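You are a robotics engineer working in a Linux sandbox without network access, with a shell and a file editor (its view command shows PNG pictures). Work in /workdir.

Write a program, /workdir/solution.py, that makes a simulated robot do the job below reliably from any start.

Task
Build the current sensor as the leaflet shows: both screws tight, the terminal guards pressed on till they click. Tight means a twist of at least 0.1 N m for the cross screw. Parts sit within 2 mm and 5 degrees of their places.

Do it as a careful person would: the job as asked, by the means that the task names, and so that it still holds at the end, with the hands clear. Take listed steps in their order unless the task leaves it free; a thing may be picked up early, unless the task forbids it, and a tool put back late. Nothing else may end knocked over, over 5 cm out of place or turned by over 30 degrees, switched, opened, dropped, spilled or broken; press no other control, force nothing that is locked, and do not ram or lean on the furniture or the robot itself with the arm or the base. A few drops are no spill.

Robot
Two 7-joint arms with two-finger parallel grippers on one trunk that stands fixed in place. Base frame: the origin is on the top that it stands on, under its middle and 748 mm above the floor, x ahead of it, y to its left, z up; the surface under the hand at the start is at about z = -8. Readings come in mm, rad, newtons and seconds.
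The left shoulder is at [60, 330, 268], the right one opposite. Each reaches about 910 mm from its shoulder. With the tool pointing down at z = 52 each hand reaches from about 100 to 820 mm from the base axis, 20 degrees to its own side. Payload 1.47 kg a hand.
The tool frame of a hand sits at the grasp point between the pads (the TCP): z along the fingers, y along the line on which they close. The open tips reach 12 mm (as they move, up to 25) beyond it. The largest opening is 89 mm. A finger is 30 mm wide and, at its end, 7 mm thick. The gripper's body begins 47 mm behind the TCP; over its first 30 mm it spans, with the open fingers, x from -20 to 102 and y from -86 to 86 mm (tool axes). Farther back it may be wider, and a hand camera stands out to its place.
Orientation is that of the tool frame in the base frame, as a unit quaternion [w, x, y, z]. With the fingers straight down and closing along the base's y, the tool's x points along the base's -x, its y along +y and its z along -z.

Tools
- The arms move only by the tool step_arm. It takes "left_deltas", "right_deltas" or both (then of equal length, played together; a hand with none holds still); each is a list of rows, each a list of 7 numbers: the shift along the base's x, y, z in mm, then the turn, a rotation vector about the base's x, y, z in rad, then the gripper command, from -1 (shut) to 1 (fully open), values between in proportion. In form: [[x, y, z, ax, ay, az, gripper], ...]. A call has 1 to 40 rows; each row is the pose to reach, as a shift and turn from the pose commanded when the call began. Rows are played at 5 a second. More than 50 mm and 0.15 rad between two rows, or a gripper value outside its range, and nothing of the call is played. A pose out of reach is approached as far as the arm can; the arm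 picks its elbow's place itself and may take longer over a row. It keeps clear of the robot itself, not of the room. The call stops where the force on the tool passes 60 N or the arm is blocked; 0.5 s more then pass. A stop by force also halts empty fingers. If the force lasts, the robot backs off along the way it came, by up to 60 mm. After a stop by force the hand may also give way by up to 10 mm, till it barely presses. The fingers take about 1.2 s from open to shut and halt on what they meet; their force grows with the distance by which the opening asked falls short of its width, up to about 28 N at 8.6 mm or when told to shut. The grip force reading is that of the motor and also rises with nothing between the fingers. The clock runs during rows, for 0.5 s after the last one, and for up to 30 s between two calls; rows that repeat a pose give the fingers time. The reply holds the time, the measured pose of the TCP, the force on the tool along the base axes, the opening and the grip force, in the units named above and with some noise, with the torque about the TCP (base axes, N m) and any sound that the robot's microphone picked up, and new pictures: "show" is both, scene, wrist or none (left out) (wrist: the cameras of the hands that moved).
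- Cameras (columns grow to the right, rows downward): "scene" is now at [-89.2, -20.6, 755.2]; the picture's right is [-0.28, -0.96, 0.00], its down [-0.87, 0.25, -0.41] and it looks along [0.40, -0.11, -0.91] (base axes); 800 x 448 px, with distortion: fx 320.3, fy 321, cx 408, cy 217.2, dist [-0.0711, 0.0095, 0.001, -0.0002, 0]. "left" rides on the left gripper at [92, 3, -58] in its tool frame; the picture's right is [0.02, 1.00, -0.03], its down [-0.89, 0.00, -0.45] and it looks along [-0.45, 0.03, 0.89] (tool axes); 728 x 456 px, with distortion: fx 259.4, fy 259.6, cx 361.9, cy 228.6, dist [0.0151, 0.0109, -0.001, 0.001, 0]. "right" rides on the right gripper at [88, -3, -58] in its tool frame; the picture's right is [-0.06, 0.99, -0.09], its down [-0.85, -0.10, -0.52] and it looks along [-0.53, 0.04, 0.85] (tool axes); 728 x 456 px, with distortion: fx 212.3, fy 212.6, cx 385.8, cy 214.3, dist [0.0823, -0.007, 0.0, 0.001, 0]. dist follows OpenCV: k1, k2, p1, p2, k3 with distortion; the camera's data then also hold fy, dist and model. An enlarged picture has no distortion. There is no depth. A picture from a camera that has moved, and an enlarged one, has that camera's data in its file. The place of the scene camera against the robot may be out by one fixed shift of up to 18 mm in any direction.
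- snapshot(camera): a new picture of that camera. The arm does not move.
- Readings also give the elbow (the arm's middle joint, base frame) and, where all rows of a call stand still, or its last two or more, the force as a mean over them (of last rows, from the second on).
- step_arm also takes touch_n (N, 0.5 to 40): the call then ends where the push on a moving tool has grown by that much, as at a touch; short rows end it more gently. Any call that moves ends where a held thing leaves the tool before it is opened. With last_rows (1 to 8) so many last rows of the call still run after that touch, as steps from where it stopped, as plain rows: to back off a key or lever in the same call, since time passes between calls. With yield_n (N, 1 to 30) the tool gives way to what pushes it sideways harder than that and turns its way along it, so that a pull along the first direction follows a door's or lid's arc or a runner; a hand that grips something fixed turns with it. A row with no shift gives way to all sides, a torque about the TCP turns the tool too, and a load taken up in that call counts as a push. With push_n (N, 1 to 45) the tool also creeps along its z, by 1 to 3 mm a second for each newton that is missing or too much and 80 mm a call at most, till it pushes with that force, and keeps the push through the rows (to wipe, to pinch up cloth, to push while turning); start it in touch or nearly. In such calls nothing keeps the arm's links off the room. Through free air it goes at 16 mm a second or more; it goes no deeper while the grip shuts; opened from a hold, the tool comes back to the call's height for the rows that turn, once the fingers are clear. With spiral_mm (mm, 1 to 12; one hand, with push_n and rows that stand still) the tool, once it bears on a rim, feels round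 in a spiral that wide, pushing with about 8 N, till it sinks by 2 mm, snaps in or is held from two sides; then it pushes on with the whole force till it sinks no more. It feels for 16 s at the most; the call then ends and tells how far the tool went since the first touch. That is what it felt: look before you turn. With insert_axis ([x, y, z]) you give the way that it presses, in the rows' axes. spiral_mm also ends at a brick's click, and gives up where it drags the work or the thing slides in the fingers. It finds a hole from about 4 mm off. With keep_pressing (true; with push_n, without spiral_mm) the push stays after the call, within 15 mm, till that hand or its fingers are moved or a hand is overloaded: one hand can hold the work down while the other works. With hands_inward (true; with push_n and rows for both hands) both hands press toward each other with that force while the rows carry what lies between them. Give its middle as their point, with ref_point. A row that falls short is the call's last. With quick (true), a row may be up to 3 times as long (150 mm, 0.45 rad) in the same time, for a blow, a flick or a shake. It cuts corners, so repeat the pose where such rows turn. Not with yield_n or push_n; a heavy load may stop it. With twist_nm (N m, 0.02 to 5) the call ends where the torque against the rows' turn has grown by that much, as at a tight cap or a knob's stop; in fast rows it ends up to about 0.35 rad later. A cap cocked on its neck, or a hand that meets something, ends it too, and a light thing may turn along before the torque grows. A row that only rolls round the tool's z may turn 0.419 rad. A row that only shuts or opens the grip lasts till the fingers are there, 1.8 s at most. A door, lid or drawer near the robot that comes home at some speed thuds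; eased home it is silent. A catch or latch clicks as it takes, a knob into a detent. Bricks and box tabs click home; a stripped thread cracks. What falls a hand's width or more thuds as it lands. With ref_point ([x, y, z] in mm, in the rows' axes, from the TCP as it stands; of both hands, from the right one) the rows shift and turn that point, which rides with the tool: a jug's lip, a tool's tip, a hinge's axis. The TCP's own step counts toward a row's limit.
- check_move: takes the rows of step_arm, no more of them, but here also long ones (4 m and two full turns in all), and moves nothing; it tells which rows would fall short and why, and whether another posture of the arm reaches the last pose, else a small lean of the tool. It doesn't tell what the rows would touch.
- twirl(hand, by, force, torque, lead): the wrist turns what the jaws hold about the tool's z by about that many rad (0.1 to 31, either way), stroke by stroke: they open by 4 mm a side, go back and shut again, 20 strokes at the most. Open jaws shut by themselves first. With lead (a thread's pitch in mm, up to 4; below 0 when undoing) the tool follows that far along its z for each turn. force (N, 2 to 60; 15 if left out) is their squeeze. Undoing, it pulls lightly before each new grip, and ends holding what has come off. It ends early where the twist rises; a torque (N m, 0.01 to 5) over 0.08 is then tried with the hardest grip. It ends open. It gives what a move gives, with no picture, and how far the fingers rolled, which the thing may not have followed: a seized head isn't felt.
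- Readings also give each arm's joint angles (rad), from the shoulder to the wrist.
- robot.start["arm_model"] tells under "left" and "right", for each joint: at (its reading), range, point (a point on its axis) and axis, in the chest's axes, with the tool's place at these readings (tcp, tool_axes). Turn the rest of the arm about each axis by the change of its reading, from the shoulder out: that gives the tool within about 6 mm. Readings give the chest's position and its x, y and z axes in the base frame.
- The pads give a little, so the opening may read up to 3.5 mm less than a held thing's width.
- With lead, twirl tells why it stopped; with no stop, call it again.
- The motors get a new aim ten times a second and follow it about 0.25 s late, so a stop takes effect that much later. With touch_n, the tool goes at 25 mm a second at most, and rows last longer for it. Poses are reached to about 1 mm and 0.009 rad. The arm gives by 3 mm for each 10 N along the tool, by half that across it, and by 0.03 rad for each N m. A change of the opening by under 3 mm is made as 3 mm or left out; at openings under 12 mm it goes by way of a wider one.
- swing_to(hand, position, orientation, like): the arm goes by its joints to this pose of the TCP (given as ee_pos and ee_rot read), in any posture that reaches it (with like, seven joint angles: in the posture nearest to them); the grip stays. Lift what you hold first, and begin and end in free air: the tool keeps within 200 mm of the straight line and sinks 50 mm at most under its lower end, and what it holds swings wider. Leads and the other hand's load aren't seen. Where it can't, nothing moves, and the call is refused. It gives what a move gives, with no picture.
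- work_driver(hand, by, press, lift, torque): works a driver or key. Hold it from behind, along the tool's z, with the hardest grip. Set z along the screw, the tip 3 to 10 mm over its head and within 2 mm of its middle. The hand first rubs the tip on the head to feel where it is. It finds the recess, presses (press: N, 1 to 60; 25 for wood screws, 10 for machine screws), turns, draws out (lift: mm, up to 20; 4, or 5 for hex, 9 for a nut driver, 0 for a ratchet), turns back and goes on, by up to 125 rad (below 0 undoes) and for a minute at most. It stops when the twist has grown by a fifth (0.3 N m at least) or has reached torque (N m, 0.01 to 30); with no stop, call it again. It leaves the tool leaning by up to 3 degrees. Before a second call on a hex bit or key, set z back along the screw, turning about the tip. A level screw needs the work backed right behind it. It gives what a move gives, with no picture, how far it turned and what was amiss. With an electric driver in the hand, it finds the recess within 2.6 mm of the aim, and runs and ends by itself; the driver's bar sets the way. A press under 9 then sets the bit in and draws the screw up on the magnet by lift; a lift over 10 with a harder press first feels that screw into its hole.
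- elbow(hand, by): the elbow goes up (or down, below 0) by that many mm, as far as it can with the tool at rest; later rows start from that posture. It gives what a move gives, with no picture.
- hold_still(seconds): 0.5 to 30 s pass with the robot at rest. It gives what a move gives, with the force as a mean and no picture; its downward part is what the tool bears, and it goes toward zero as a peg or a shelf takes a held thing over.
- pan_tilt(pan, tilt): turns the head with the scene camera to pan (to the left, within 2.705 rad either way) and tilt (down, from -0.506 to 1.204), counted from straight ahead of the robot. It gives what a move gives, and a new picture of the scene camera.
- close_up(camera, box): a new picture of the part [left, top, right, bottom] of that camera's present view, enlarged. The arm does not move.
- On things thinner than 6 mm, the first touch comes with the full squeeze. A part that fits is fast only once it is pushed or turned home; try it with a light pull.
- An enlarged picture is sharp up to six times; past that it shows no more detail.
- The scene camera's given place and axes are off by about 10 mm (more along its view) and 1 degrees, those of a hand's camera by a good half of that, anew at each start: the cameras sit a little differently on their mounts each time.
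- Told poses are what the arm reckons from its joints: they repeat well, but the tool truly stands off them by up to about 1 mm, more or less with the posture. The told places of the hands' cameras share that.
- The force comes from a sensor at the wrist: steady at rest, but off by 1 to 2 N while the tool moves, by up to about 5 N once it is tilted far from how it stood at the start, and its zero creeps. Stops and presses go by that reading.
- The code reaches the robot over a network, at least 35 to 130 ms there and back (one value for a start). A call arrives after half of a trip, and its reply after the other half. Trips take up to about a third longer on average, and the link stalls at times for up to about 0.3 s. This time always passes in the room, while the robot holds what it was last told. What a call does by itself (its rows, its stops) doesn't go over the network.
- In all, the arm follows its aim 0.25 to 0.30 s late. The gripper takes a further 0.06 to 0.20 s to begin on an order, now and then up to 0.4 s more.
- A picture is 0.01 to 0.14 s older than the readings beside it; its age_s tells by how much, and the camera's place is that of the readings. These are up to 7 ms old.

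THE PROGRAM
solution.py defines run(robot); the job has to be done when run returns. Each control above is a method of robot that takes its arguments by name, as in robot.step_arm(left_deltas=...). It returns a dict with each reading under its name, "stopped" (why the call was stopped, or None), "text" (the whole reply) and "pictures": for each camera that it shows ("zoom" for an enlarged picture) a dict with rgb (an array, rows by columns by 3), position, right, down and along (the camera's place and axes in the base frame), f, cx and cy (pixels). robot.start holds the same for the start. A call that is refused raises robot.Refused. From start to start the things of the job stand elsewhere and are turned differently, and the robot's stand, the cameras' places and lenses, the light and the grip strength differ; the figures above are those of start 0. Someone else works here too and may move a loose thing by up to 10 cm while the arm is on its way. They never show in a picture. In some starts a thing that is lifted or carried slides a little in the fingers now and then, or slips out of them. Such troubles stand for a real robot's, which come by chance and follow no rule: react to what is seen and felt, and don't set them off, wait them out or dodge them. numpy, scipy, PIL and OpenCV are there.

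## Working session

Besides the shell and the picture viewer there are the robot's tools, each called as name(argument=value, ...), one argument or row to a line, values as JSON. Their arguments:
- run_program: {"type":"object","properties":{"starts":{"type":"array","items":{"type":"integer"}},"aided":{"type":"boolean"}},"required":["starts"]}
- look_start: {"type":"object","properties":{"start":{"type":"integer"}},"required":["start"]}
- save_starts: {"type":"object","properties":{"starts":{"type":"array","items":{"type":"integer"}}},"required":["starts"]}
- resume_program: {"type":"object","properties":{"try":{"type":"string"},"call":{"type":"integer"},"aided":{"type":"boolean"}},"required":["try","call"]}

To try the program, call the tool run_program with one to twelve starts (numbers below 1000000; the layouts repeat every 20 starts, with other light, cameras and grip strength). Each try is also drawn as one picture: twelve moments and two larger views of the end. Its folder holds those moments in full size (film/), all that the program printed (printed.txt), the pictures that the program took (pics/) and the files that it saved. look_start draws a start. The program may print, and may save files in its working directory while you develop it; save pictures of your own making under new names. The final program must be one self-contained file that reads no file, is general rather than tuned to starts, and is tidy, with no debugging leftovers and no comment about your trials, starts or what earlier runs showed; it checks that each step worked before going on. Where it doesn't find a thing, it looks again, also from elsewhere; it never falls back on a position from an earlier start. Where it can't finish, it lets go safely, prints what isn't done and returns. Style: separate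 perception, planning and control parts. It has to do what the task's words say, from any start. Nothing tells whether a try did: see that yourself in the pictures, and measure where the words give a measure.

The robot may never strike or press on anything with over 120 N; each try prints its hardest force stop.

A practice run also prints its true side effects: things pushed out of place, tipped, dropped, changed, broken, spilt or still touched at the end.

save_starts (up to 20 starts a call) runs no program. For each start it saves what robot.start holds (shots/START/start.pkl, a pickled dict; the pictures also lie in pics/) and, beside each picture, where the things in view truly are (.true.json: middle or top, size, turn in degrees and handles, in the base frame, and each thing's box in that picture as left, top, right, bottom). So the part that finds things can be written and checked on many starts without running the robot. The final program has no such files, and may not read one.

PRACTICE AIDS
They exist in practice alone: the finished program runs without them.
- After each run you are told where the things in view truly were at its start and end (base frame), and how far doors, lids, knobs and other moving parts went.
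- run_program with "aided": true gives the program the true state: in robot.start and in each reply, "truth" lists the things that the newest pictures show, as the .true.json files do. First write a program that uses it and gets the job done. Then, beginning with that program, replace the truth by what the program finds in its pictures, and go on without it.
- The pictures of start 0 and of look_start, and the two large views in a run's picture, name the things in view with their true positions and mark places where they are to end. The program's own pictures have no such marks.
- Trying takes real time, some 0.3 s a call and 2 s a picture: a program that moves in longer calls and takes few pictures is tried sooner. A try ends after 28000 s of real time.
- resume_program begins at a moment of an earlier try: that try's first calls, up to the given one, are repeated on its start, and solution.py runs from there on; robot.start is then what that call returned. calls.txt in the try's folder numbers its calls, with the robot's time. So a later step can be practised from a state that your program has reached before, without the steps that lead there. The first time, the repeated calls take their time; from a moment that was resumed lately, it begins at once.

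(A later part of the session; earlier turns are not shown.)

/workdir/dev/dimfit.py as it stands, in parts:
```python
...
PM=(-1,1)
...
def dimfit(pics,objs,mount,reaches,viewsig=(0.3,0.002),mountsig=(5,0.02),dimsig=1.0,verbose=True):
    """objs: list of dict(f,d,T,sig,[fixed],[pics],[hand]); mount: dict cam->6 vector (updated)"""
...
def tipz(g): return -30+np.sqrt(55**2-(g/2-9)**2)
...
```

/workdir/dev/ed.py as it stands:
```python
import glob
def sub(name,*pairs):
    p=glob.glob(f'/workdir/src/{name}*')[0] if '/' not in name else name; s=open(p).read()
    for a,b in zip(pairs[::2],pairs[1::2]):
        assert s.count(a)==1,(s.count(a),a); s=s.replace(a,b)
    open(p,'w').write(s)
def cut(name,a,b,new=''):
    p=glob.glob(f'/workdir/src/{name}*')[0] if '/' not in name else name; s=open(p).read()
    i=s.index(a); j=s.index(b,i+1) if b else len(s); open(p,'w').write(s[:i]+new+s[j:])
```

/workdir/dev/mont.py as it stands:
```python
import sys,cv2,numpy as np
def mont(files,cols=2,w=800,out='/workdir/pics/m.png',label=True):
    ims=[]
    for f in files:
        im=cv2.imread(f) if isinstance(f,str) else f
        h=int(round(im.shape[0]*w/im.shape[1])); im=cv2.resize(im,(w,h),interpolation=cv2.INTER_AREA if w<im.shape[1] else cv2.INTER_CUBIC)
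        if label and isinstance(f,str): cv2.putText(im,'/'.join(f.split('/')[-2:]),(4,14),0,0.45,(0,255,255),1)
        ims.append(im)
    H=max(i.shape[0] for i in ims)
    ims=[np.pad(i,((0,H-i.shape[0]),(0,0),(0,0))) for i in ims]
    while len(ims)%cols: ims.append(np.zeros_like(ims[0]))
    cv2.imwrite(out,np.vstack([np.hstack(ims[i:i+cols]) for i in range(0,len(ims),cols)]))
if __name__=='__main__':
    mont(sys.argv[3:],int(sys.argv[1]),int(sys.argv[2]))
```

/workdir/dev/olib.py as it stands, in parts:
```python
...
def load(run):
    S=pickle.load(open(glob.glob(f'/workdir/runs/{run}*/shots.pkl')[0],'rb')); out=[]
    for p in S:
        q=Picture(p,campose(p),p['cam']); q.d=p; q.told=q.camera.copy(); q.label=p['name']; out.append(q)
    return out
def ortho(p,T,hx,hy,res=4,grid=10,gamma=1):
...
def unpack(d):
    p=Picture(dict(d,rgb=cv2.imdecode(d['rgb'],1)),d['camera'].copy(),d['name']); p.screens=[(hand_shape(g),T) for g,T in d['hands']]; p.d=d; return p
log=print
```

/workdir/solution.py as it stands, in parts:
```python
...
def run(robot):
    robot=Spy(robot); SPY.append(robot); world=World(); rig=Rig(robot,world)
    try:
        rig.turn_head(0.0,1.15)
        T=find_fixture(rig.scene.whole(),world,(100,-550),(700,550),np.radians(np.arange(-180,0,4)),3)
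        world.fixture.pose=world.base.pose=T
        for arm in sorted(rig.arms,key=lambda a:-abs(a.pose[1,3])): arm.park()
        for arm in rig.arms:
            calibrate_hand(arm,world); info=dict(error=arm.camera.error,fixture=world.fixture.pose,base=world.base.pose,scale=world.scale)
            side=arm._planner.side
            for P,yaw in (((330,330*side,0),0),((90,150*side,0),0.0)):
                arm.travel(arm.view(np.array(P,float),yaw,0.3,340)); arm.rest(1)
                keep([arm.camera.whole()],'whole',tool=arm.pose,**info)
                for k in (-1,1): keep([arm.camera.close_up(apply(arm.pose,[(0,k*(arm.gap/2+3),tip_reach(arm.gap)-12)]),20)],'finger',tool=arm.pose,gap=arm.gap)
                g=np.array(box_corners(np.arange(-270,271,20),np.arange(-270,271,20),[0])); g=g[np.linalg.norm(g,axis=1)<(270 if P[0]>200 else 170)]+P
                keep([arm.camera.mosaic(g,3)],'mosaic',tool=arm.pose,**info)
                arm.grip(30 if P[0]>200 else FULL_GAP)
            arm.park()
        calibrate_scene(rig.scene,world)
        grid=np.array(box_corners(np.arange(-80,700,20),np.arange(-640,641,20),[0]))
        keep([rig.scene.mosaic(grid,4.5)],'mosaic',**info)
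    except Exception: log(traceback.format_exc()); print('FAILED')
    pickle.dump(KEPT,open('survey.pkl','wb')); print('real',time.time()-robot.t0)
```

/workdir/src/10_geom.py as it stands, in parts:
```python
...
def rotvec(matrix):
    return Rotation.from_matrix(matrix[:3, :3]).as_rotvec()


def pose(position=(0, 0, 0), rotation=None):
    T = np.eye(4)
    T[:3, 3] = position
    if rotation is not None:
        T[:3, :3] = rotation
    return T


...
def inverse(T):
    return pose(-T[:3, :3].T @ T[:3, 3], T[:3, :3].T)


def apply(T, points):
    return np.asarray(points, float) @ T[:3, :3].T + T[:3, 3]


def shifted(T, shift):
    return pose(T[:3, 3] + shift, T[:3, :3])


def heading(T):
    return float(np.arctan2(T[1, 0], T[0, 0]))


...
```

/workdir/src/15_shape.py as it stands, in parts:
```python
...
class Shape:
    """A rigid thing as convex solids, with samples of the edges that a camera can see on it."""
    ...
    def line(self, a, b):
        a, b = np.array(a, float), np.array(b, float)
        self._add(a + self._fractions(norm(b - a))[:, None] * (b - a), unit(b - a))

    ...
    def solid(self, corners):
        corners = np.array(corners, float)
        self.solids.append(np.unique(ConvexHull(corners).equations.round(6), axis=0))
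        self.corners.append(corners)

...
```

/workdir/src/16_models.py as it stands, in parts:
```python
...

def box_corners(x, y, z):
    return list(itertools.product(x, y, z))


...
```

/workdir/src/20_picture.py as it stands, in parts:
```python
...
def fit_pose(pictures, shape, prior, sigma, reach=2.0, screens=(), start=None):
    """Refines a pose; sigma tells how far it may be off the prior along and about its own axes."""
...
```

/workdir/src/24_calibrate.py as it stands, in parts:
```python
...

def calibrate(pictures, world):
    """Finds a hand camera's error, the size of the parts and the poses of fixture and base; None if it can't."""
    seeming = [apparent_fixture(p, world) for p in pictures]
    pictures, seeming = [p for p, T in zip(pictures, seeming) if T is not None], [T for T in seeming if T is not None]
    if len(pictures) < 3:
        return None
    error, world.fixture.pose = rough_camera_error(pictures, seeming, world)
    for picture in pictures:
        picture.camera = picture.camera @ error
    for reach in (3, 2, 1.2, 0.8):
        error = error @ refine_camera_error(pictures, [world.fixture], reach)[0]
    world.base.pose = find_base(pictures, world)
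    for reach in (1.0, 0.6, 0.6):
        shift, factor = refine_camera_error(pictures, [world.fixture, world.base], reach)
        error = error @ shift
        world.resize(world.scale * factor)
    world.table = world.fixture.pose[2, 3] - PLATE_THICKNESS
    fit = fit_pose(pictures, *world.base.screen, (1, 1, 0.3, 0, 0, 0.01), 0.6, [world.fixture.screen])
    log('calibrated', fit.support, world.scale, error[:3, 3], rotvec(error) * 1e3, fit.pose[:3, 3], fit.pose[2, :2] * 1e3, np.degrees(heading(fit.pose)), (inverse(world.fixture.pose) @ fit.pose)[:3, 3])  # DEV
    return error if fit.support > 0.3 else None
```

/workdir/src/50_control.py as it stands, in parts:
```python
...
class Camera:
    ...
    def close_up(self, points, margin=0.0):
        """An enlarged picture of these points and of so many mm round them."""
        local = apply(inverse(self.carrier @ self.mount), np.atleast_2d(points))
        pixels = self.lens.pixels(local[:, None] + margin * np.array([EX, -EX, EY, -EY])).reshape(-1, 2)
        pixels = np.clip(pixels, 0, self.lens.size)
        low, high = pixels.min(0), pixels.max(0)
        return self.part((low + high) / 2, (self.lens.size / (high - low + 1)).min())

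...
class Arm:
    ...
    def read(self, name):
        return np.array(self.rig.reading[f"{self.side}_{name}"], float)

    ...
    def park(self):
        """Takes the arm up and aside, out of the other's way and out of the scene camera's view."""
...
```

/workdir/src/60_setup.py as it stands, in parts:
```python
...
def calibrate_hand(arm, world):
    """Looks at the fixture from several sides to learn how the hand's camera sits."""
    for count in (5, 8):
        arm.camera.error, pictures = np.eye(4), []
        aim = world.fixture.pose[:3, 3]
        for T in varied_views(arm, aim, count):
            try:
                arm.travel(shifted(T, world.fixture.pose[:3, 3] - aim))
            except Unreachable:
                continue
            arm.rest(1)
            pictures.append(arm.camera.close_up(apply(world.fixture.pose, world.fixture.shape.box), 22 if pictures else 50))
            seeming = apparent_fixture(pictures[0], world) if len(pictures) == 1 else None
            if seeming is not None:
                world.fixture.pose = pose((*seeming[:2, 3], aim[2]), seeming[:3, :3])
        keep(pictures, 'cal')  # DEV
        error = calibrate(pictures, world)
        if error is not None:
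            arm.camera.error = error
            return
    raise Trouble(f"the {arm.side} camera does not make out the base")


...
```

View /workdir/pics/m.png

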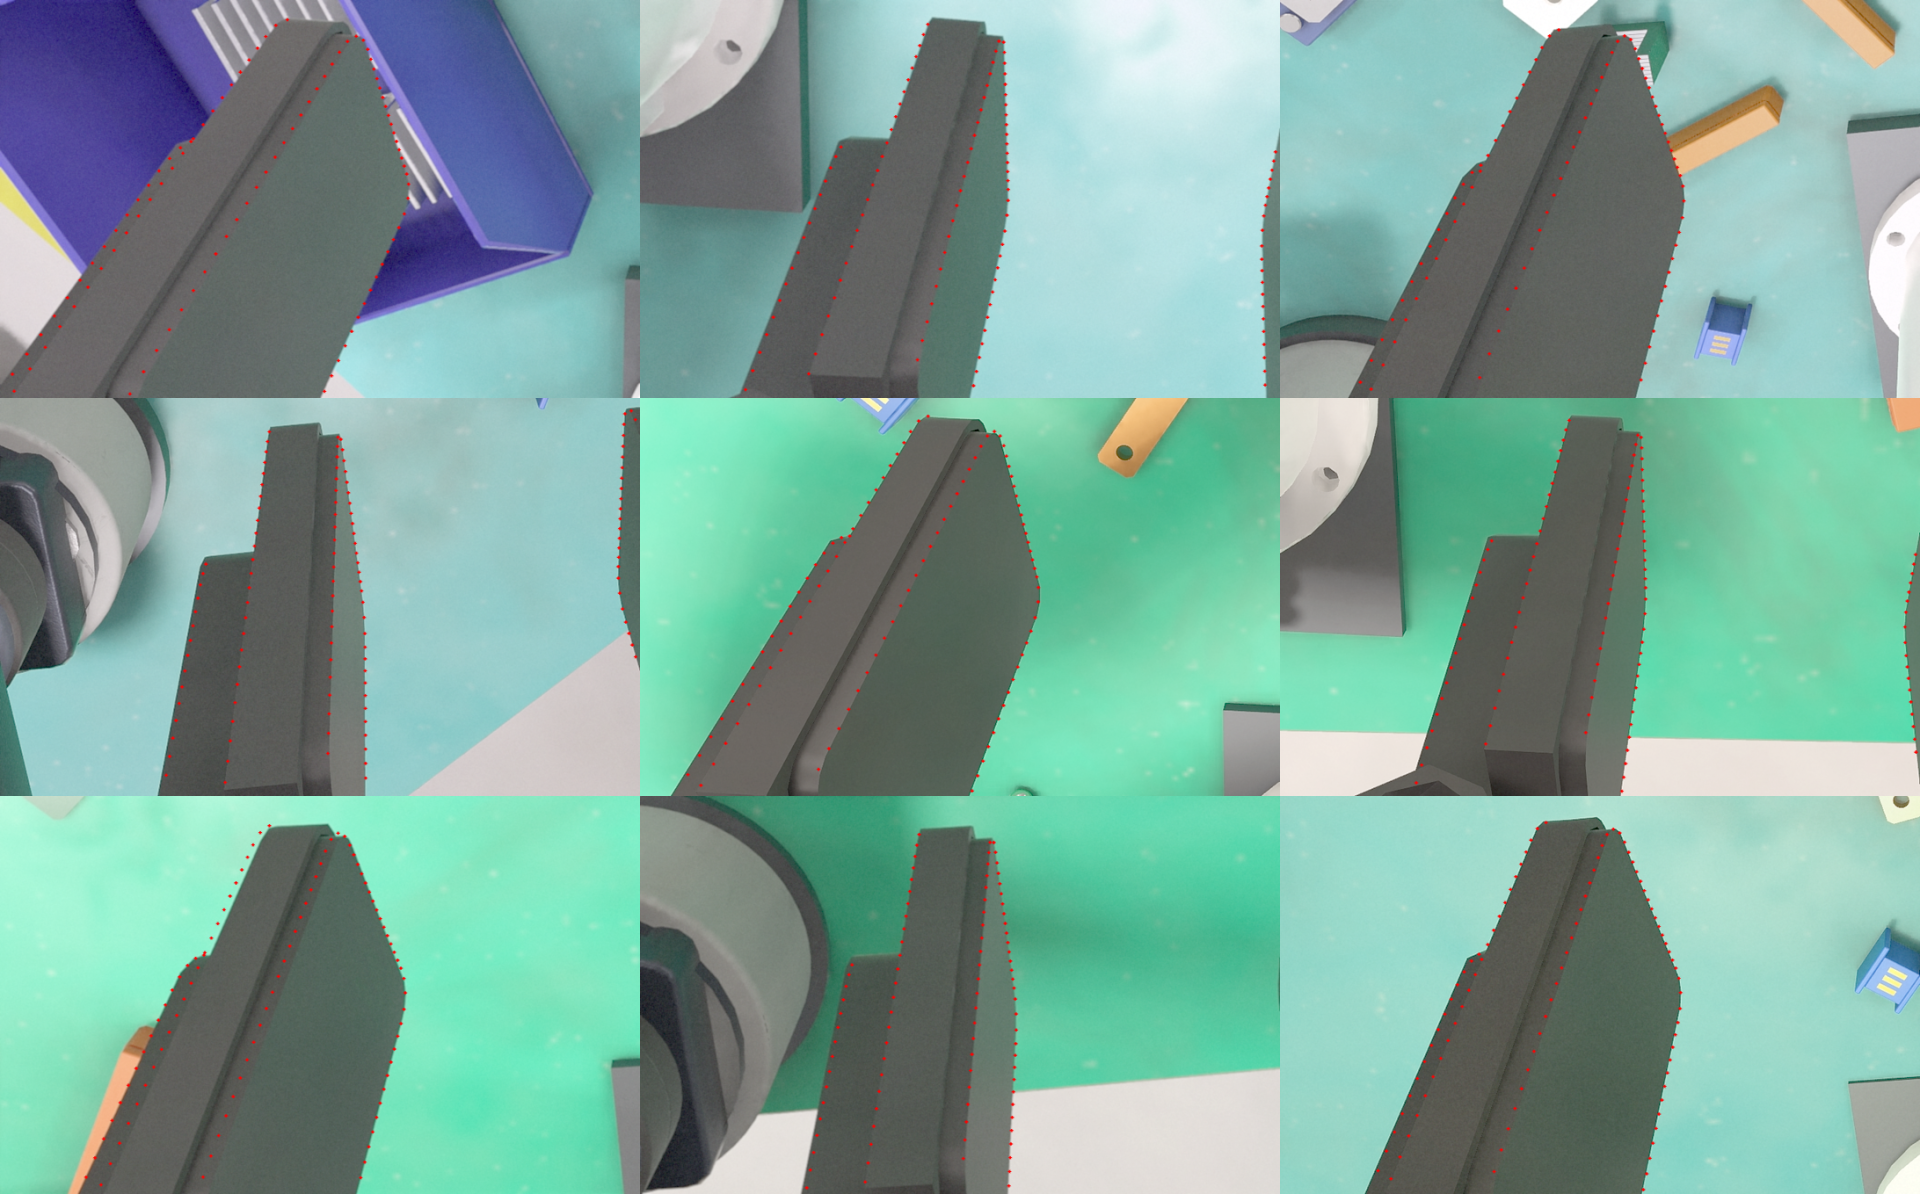

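```bash
cd /workdir && cat > dev/t12.py <<'E'
exec(open('/workdir/dev/olib.py').read()); exec(open('/workdir/dev/dimfit.py').read())
import io,contextlib
def m_fingers(g):
    def fingers(d):
        s=Shape(1.0); z=tipz(g)
        for k in PM:
            for (y0,y1,hx,zt,c) in ((d.y0,d.y1,d.px,d.pz,d.pc),(d.y2,d.y1,d.hx,d.hz,d.c),(d.y3,d.y2,d.bx,d.bz,d.bc)):
                arc=[(hx-c+c*np.cos(a),zt-c+c*np.sin(a)) for a in np.linspace(0,np.pi/2,4)]
                o=[(hx,-30)]+arc+[(-x,q) for x,q in arc[::-1]]+[(-hx,-30)]
                A=[[(x,k*(g/2+y),z+q) for x,q in o] for y in (y0,y1)]
                s.solid(A[0]+A[1])
                if hx!=d.bx:
                    for a,b in zip(A[0],A[0][1:]): s.line(a,b)
                    s.line(A[0][3],A[1][3])
        return s
    return fingers
sets=[]
for run in sorted(glob.glob('runs/008*')):
    S=[unpack(d) for d in pickle.load(open(f'{run}/survey.pkl','rb')) if d['label']=='finger']
    for side in ('left','right'):
        P=[p for p in S if p.name==side]
        for p in P: p.told=p.camera.copy(); p.d['tools']={side:p.d['tool']}; p.screens=[]
        sets.append((run[-3:],side,P))
for sl in (slice(0,2),slice(2,4)):
  d=dict(y0=0,y1=2,y2=7.2,y3=13.5,px=15,pz=-1,pc=3.5,hx=16,hz=0,c=4,bx=8,bz=-8,bc=6)
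  for it in range(3):
    TT=[];DD=[];sup=[]
    for run,side,P in sets:
        pics=P[sl]; g=pics[0].d['gap']; tool=pics[0].d['tool']
        f=fit_pose(pics,m_fingers(g)(NS(**d)),tool,(1,1,1,0,0,0.005),2.0); T=inverse(tool)@f.pose; TT.append(T); sup.append(f.support)
    m=np.mean([T[:3,3] for T in TT],0)
    for (run,side,P),T in zip(sets,TT):
        pics=P[sl]; o=dict(f=m_fingers(pics[0].d['gap']),d=dict(d),T=shifted(T,-m),sig=[.001]*3+[1e-5]*3,hand=side,fixed=['y3','bx','bz','bc','y1'])
        with contextlib.redirect_stdout(io.StringIO()): dimfit(pics,[o],{side:np.zeros(6)},[1,0.6,0.5],viewsig=(0.001,0.00001),dimsig=0.5,mountsig=(0,0),verbose=False)
        DD.append(o['d'])
    d={k:float(np.median([x[k] for x in DD])) for k in d}
    print(m,np.mean(sup),np.min(sup),{k:round(v,2) for k,v in d.items()})
  print(np.array([[*T[:3,3],rotvec(T)[2]*1e3] for T in TT]).T)
E
python3 dev/t12.py
```

```text
[ 0.35  0.17 -1.02] 0.7387378203676882 0.6684938361156697 {'y0': 0.32, 'y1': 2.0, 'y2': 7.37, 'y3': 13.5, 'px': 14.84, 'pz': -1.56, 'pc': 3.09, 'hx': 15.99, 'hz': -0.24, 'c': 4.18, 'bx': 8.0, 'bz': -8.0, 'bc': 6.0}
[-0.03  0.17  0.  ] 0.8396672689918306 0.7624126322745433 {'y0': 0.31, 'y1': 2.0, 'y2': 7.34, 'y3': 13.5, 'px': 14.79, 'pz': -1.63, 'pc': 2.89, 'hx': 16.07, 'hz': -0.23, 'c': 4.22, 'bx': 8.0, 'bz': -8.0, 'bc': 6.0}
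[-0.04  0.17  0.01] 0.8487931796641334 0.7670932376997628 {'y0': 0.3, 'y1': 2.0, 'y2': 7.3, 'y3': 13.5, 'px': 14.75, 'pz': -1.67, 'pc': 2.74, 'hx': 16.12, 'hz': -0.24, 'c': 4.27, 'bx': 8.0, 'bz': -8.0, 'bc': 6.0}
[[ 0.24 -0.23  0.08  0.31  0.2  -0.07 -0.09 -0.1  -0.13 -0.09 -0.49 -0.26  0.18 -0.11 -0.01 -0.15]
 [-0.19  0.31  0.1   1.08  0.19 -0.01 -0.01  0.03  0.36  0.32  0.5  -0.24  0.23 -0.38  0.24  0.2 ]
 [ 0.42  0.3   0.21 -0.93  0.17 -0.44 -0.49 -0.5  -0.06 -0.27  0.53  0.9  -0.98  1.65 -0.42  0.15]
 [-0.81 -7.47  1.4  11.68  0.24  0.81  1.84  1.56 -2.18 -1.22  3.01 -3.48 -1.79 -4.44  0.66  0.54]]
[ 0.23  0.14 -1.22] 0.8855602363801873 0.8244392835384109 {'y0': 0.12, 'y1': 2.0, 'y2': 7.13, 'y3': 13.5, 'px': 14.78, 'pz': -1.63, 'pc': 3.5, 'hx': 15.97, 'hz': -0.01, 'c': 4.01, 'bx': 8.0, 'bz': -8.0, 'bc': 6.0}
[ 0.11  0.14 -0.02] 0.9411031960028395 0.9161524505723425 {'y0': 0.11, 'y1': 2.0, 'y2': 7.13, 'y3': 13.5, 'px': 14.81, 'pz': -1.66, 'pc': 3.47, 'hx': 16.09, 'hz': -0.04, 'c': 4.04, 'bx': 8.0, 'bz': -8.0, 'bc': 6.0}
[ 0.06  0.14 -0.05] 0.9406138389875859 0.9180306425116199 {'y0': 0.11, 'y1': 2.0, 'y2': 7.09, 'y3': 13.5, 'px': 14.8, 'pz': -1.67, 'pc': 3.46, 'hx': 16.19, 'hz': -0.05, 'c': 4.06, 'bx': 8.0, 'bz': -8.0, 'bc': 6.0}
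[[ 0.43 -0.15  0.08  0.14  0.17  0.06  0.19 -0.4   0.23  0.25  0.08 -0.07 -0.09  0.08 -0.12  0.06]
 [ 0.04  0.21  0.06  0.86  0.05  0.43 -0.01 -0.02  0.34 -0.06  0.24  0.   -0.08 -0.05  0.06  0.16]
 [-0.04  0.33  0.04 -1.01  0.14 -0.26 -0.72 -0.35 -0.35 -0.44 -0.31  0.7  -0.27  1.67  0.02 -0.01]
 [-0.67 -6.99  0.69 14.28  2.17  2.55  1.3   0.05 -1.51  1.23  0.13 -4.55 -1.2  -2.81  1.6  -1.26]]
```

```bash
cd /workdir/dev && python3 - <<'E'
from ed import *
sub('16',"def box_corners(x, y, z):",'''def fingers_shape():
    """The pads and plates of the fully open fingers, in the tool frame."""
    s = Shape(1.0)
    for k, (face, half, end, radius) in itertools.product(SIGNS, ((44.7, 14.8, 10.45, 2.9), (51.72, 16.07, 11.86, 4.2))):
        arc = [(half - radius * (1 - np.cos(a)), end - radius * (1 - np.sin(a))) for a in np.linspace(0, np.pi / 2, 4)]
        outline = [(half, -18), *arc, *[(-x, z) for x, z in arc[::-1]], (-half, -18)]
        front, back = ([(x, k * y, z) for x, z in outline] for y in (face, 46.4))
        s.solid(front + back)
        for a, b in [*zip(front, front[1:]), (front[3], back[3])]:
            s.line(a, b)
    return s


def box_corners(x, y, z):''')
sub('24',"def calibrate(pictures, world):",'''def error_by_fingers(pictures, error, tool):
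    """Corrects a hand camera's error so that it sees the fingers where they are."""
    for picture in pictures:
        picture.camera = picture.camera @ error
    fit = fit_pose(pictures, fingers_shape(), tool, (0.5, 0.5, 1, 0, 0, 0.005), 2.5)
    log('fingers', fit.support, (inverse(tool) @ fit.pose)[:3, 3])  # DEV
    camera = pictures[0].camera
    return inverse(camera) @ tool @ inverse(fit.pose) @ camera if fit.support > 0.55 else np.eye(4)


def calibrate(pictures, finger_pictures, tool, world):''',
"""    world.table = world.fixture.pose[2, 3] - PLATE_THICKNESS
    fit = fit_pose(pictures, *world.base.screen, (1, 1, 0.3, 0, 0, 0.01), 0.6, [world.fixture.screen])
""","""    fit = fit_pose(pictures, *world.base.screen, (1, 1, 0.3, 0, 0, 0.01), 0.6, [world.fixture.screen])
    shift = error_by_fingers(finger_pictures, error, tool)
    rise = np.mean([(p.camera @ shift - p.camera)[2, 3] for p in pictures])
    for thing in (world.fixture, world.base):
        thing.pose = pose(thing.pose[:3, 3] + rise * EZ, rot(EZ * heading(thing.pose)))
    world.table = world.fixture.pose[2, 3] - PLATE_THICKNESS
""","return error if fit.support","return error @ shift if fit.support")
sub('60',"""        aim = world.fixture.pose[:3, 3]
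""","""        arm.park()
        tool, aim = arm.pose, world.fixture.pose[:3, 3]
        fingers = [arm.camera.close_up(apply(tool, (0, k * 47, 0)), 26) for k in SIGNS]
""","calibrate(pictures, world)","calibrate(pictures, fingers, tool, world)")
E
cd ..
cat > dev/t13.py <<'E'
exec(open('/workdir/dev/olib.py').read())
ims=[]
for run in sorted(glob.glob('runs/008*'))[:6]:
    p=unpack(pickle.load(open(f'{run}/survey.pkl','rb'))[-1])
    ims.append(ortho(p,p.d['fixture']@pose((0,50,-10)),700,400,res=0.7,grid=100))
mont(ims,2,980)
E
python3 dev/t13.py
```

```text
(no output)
```

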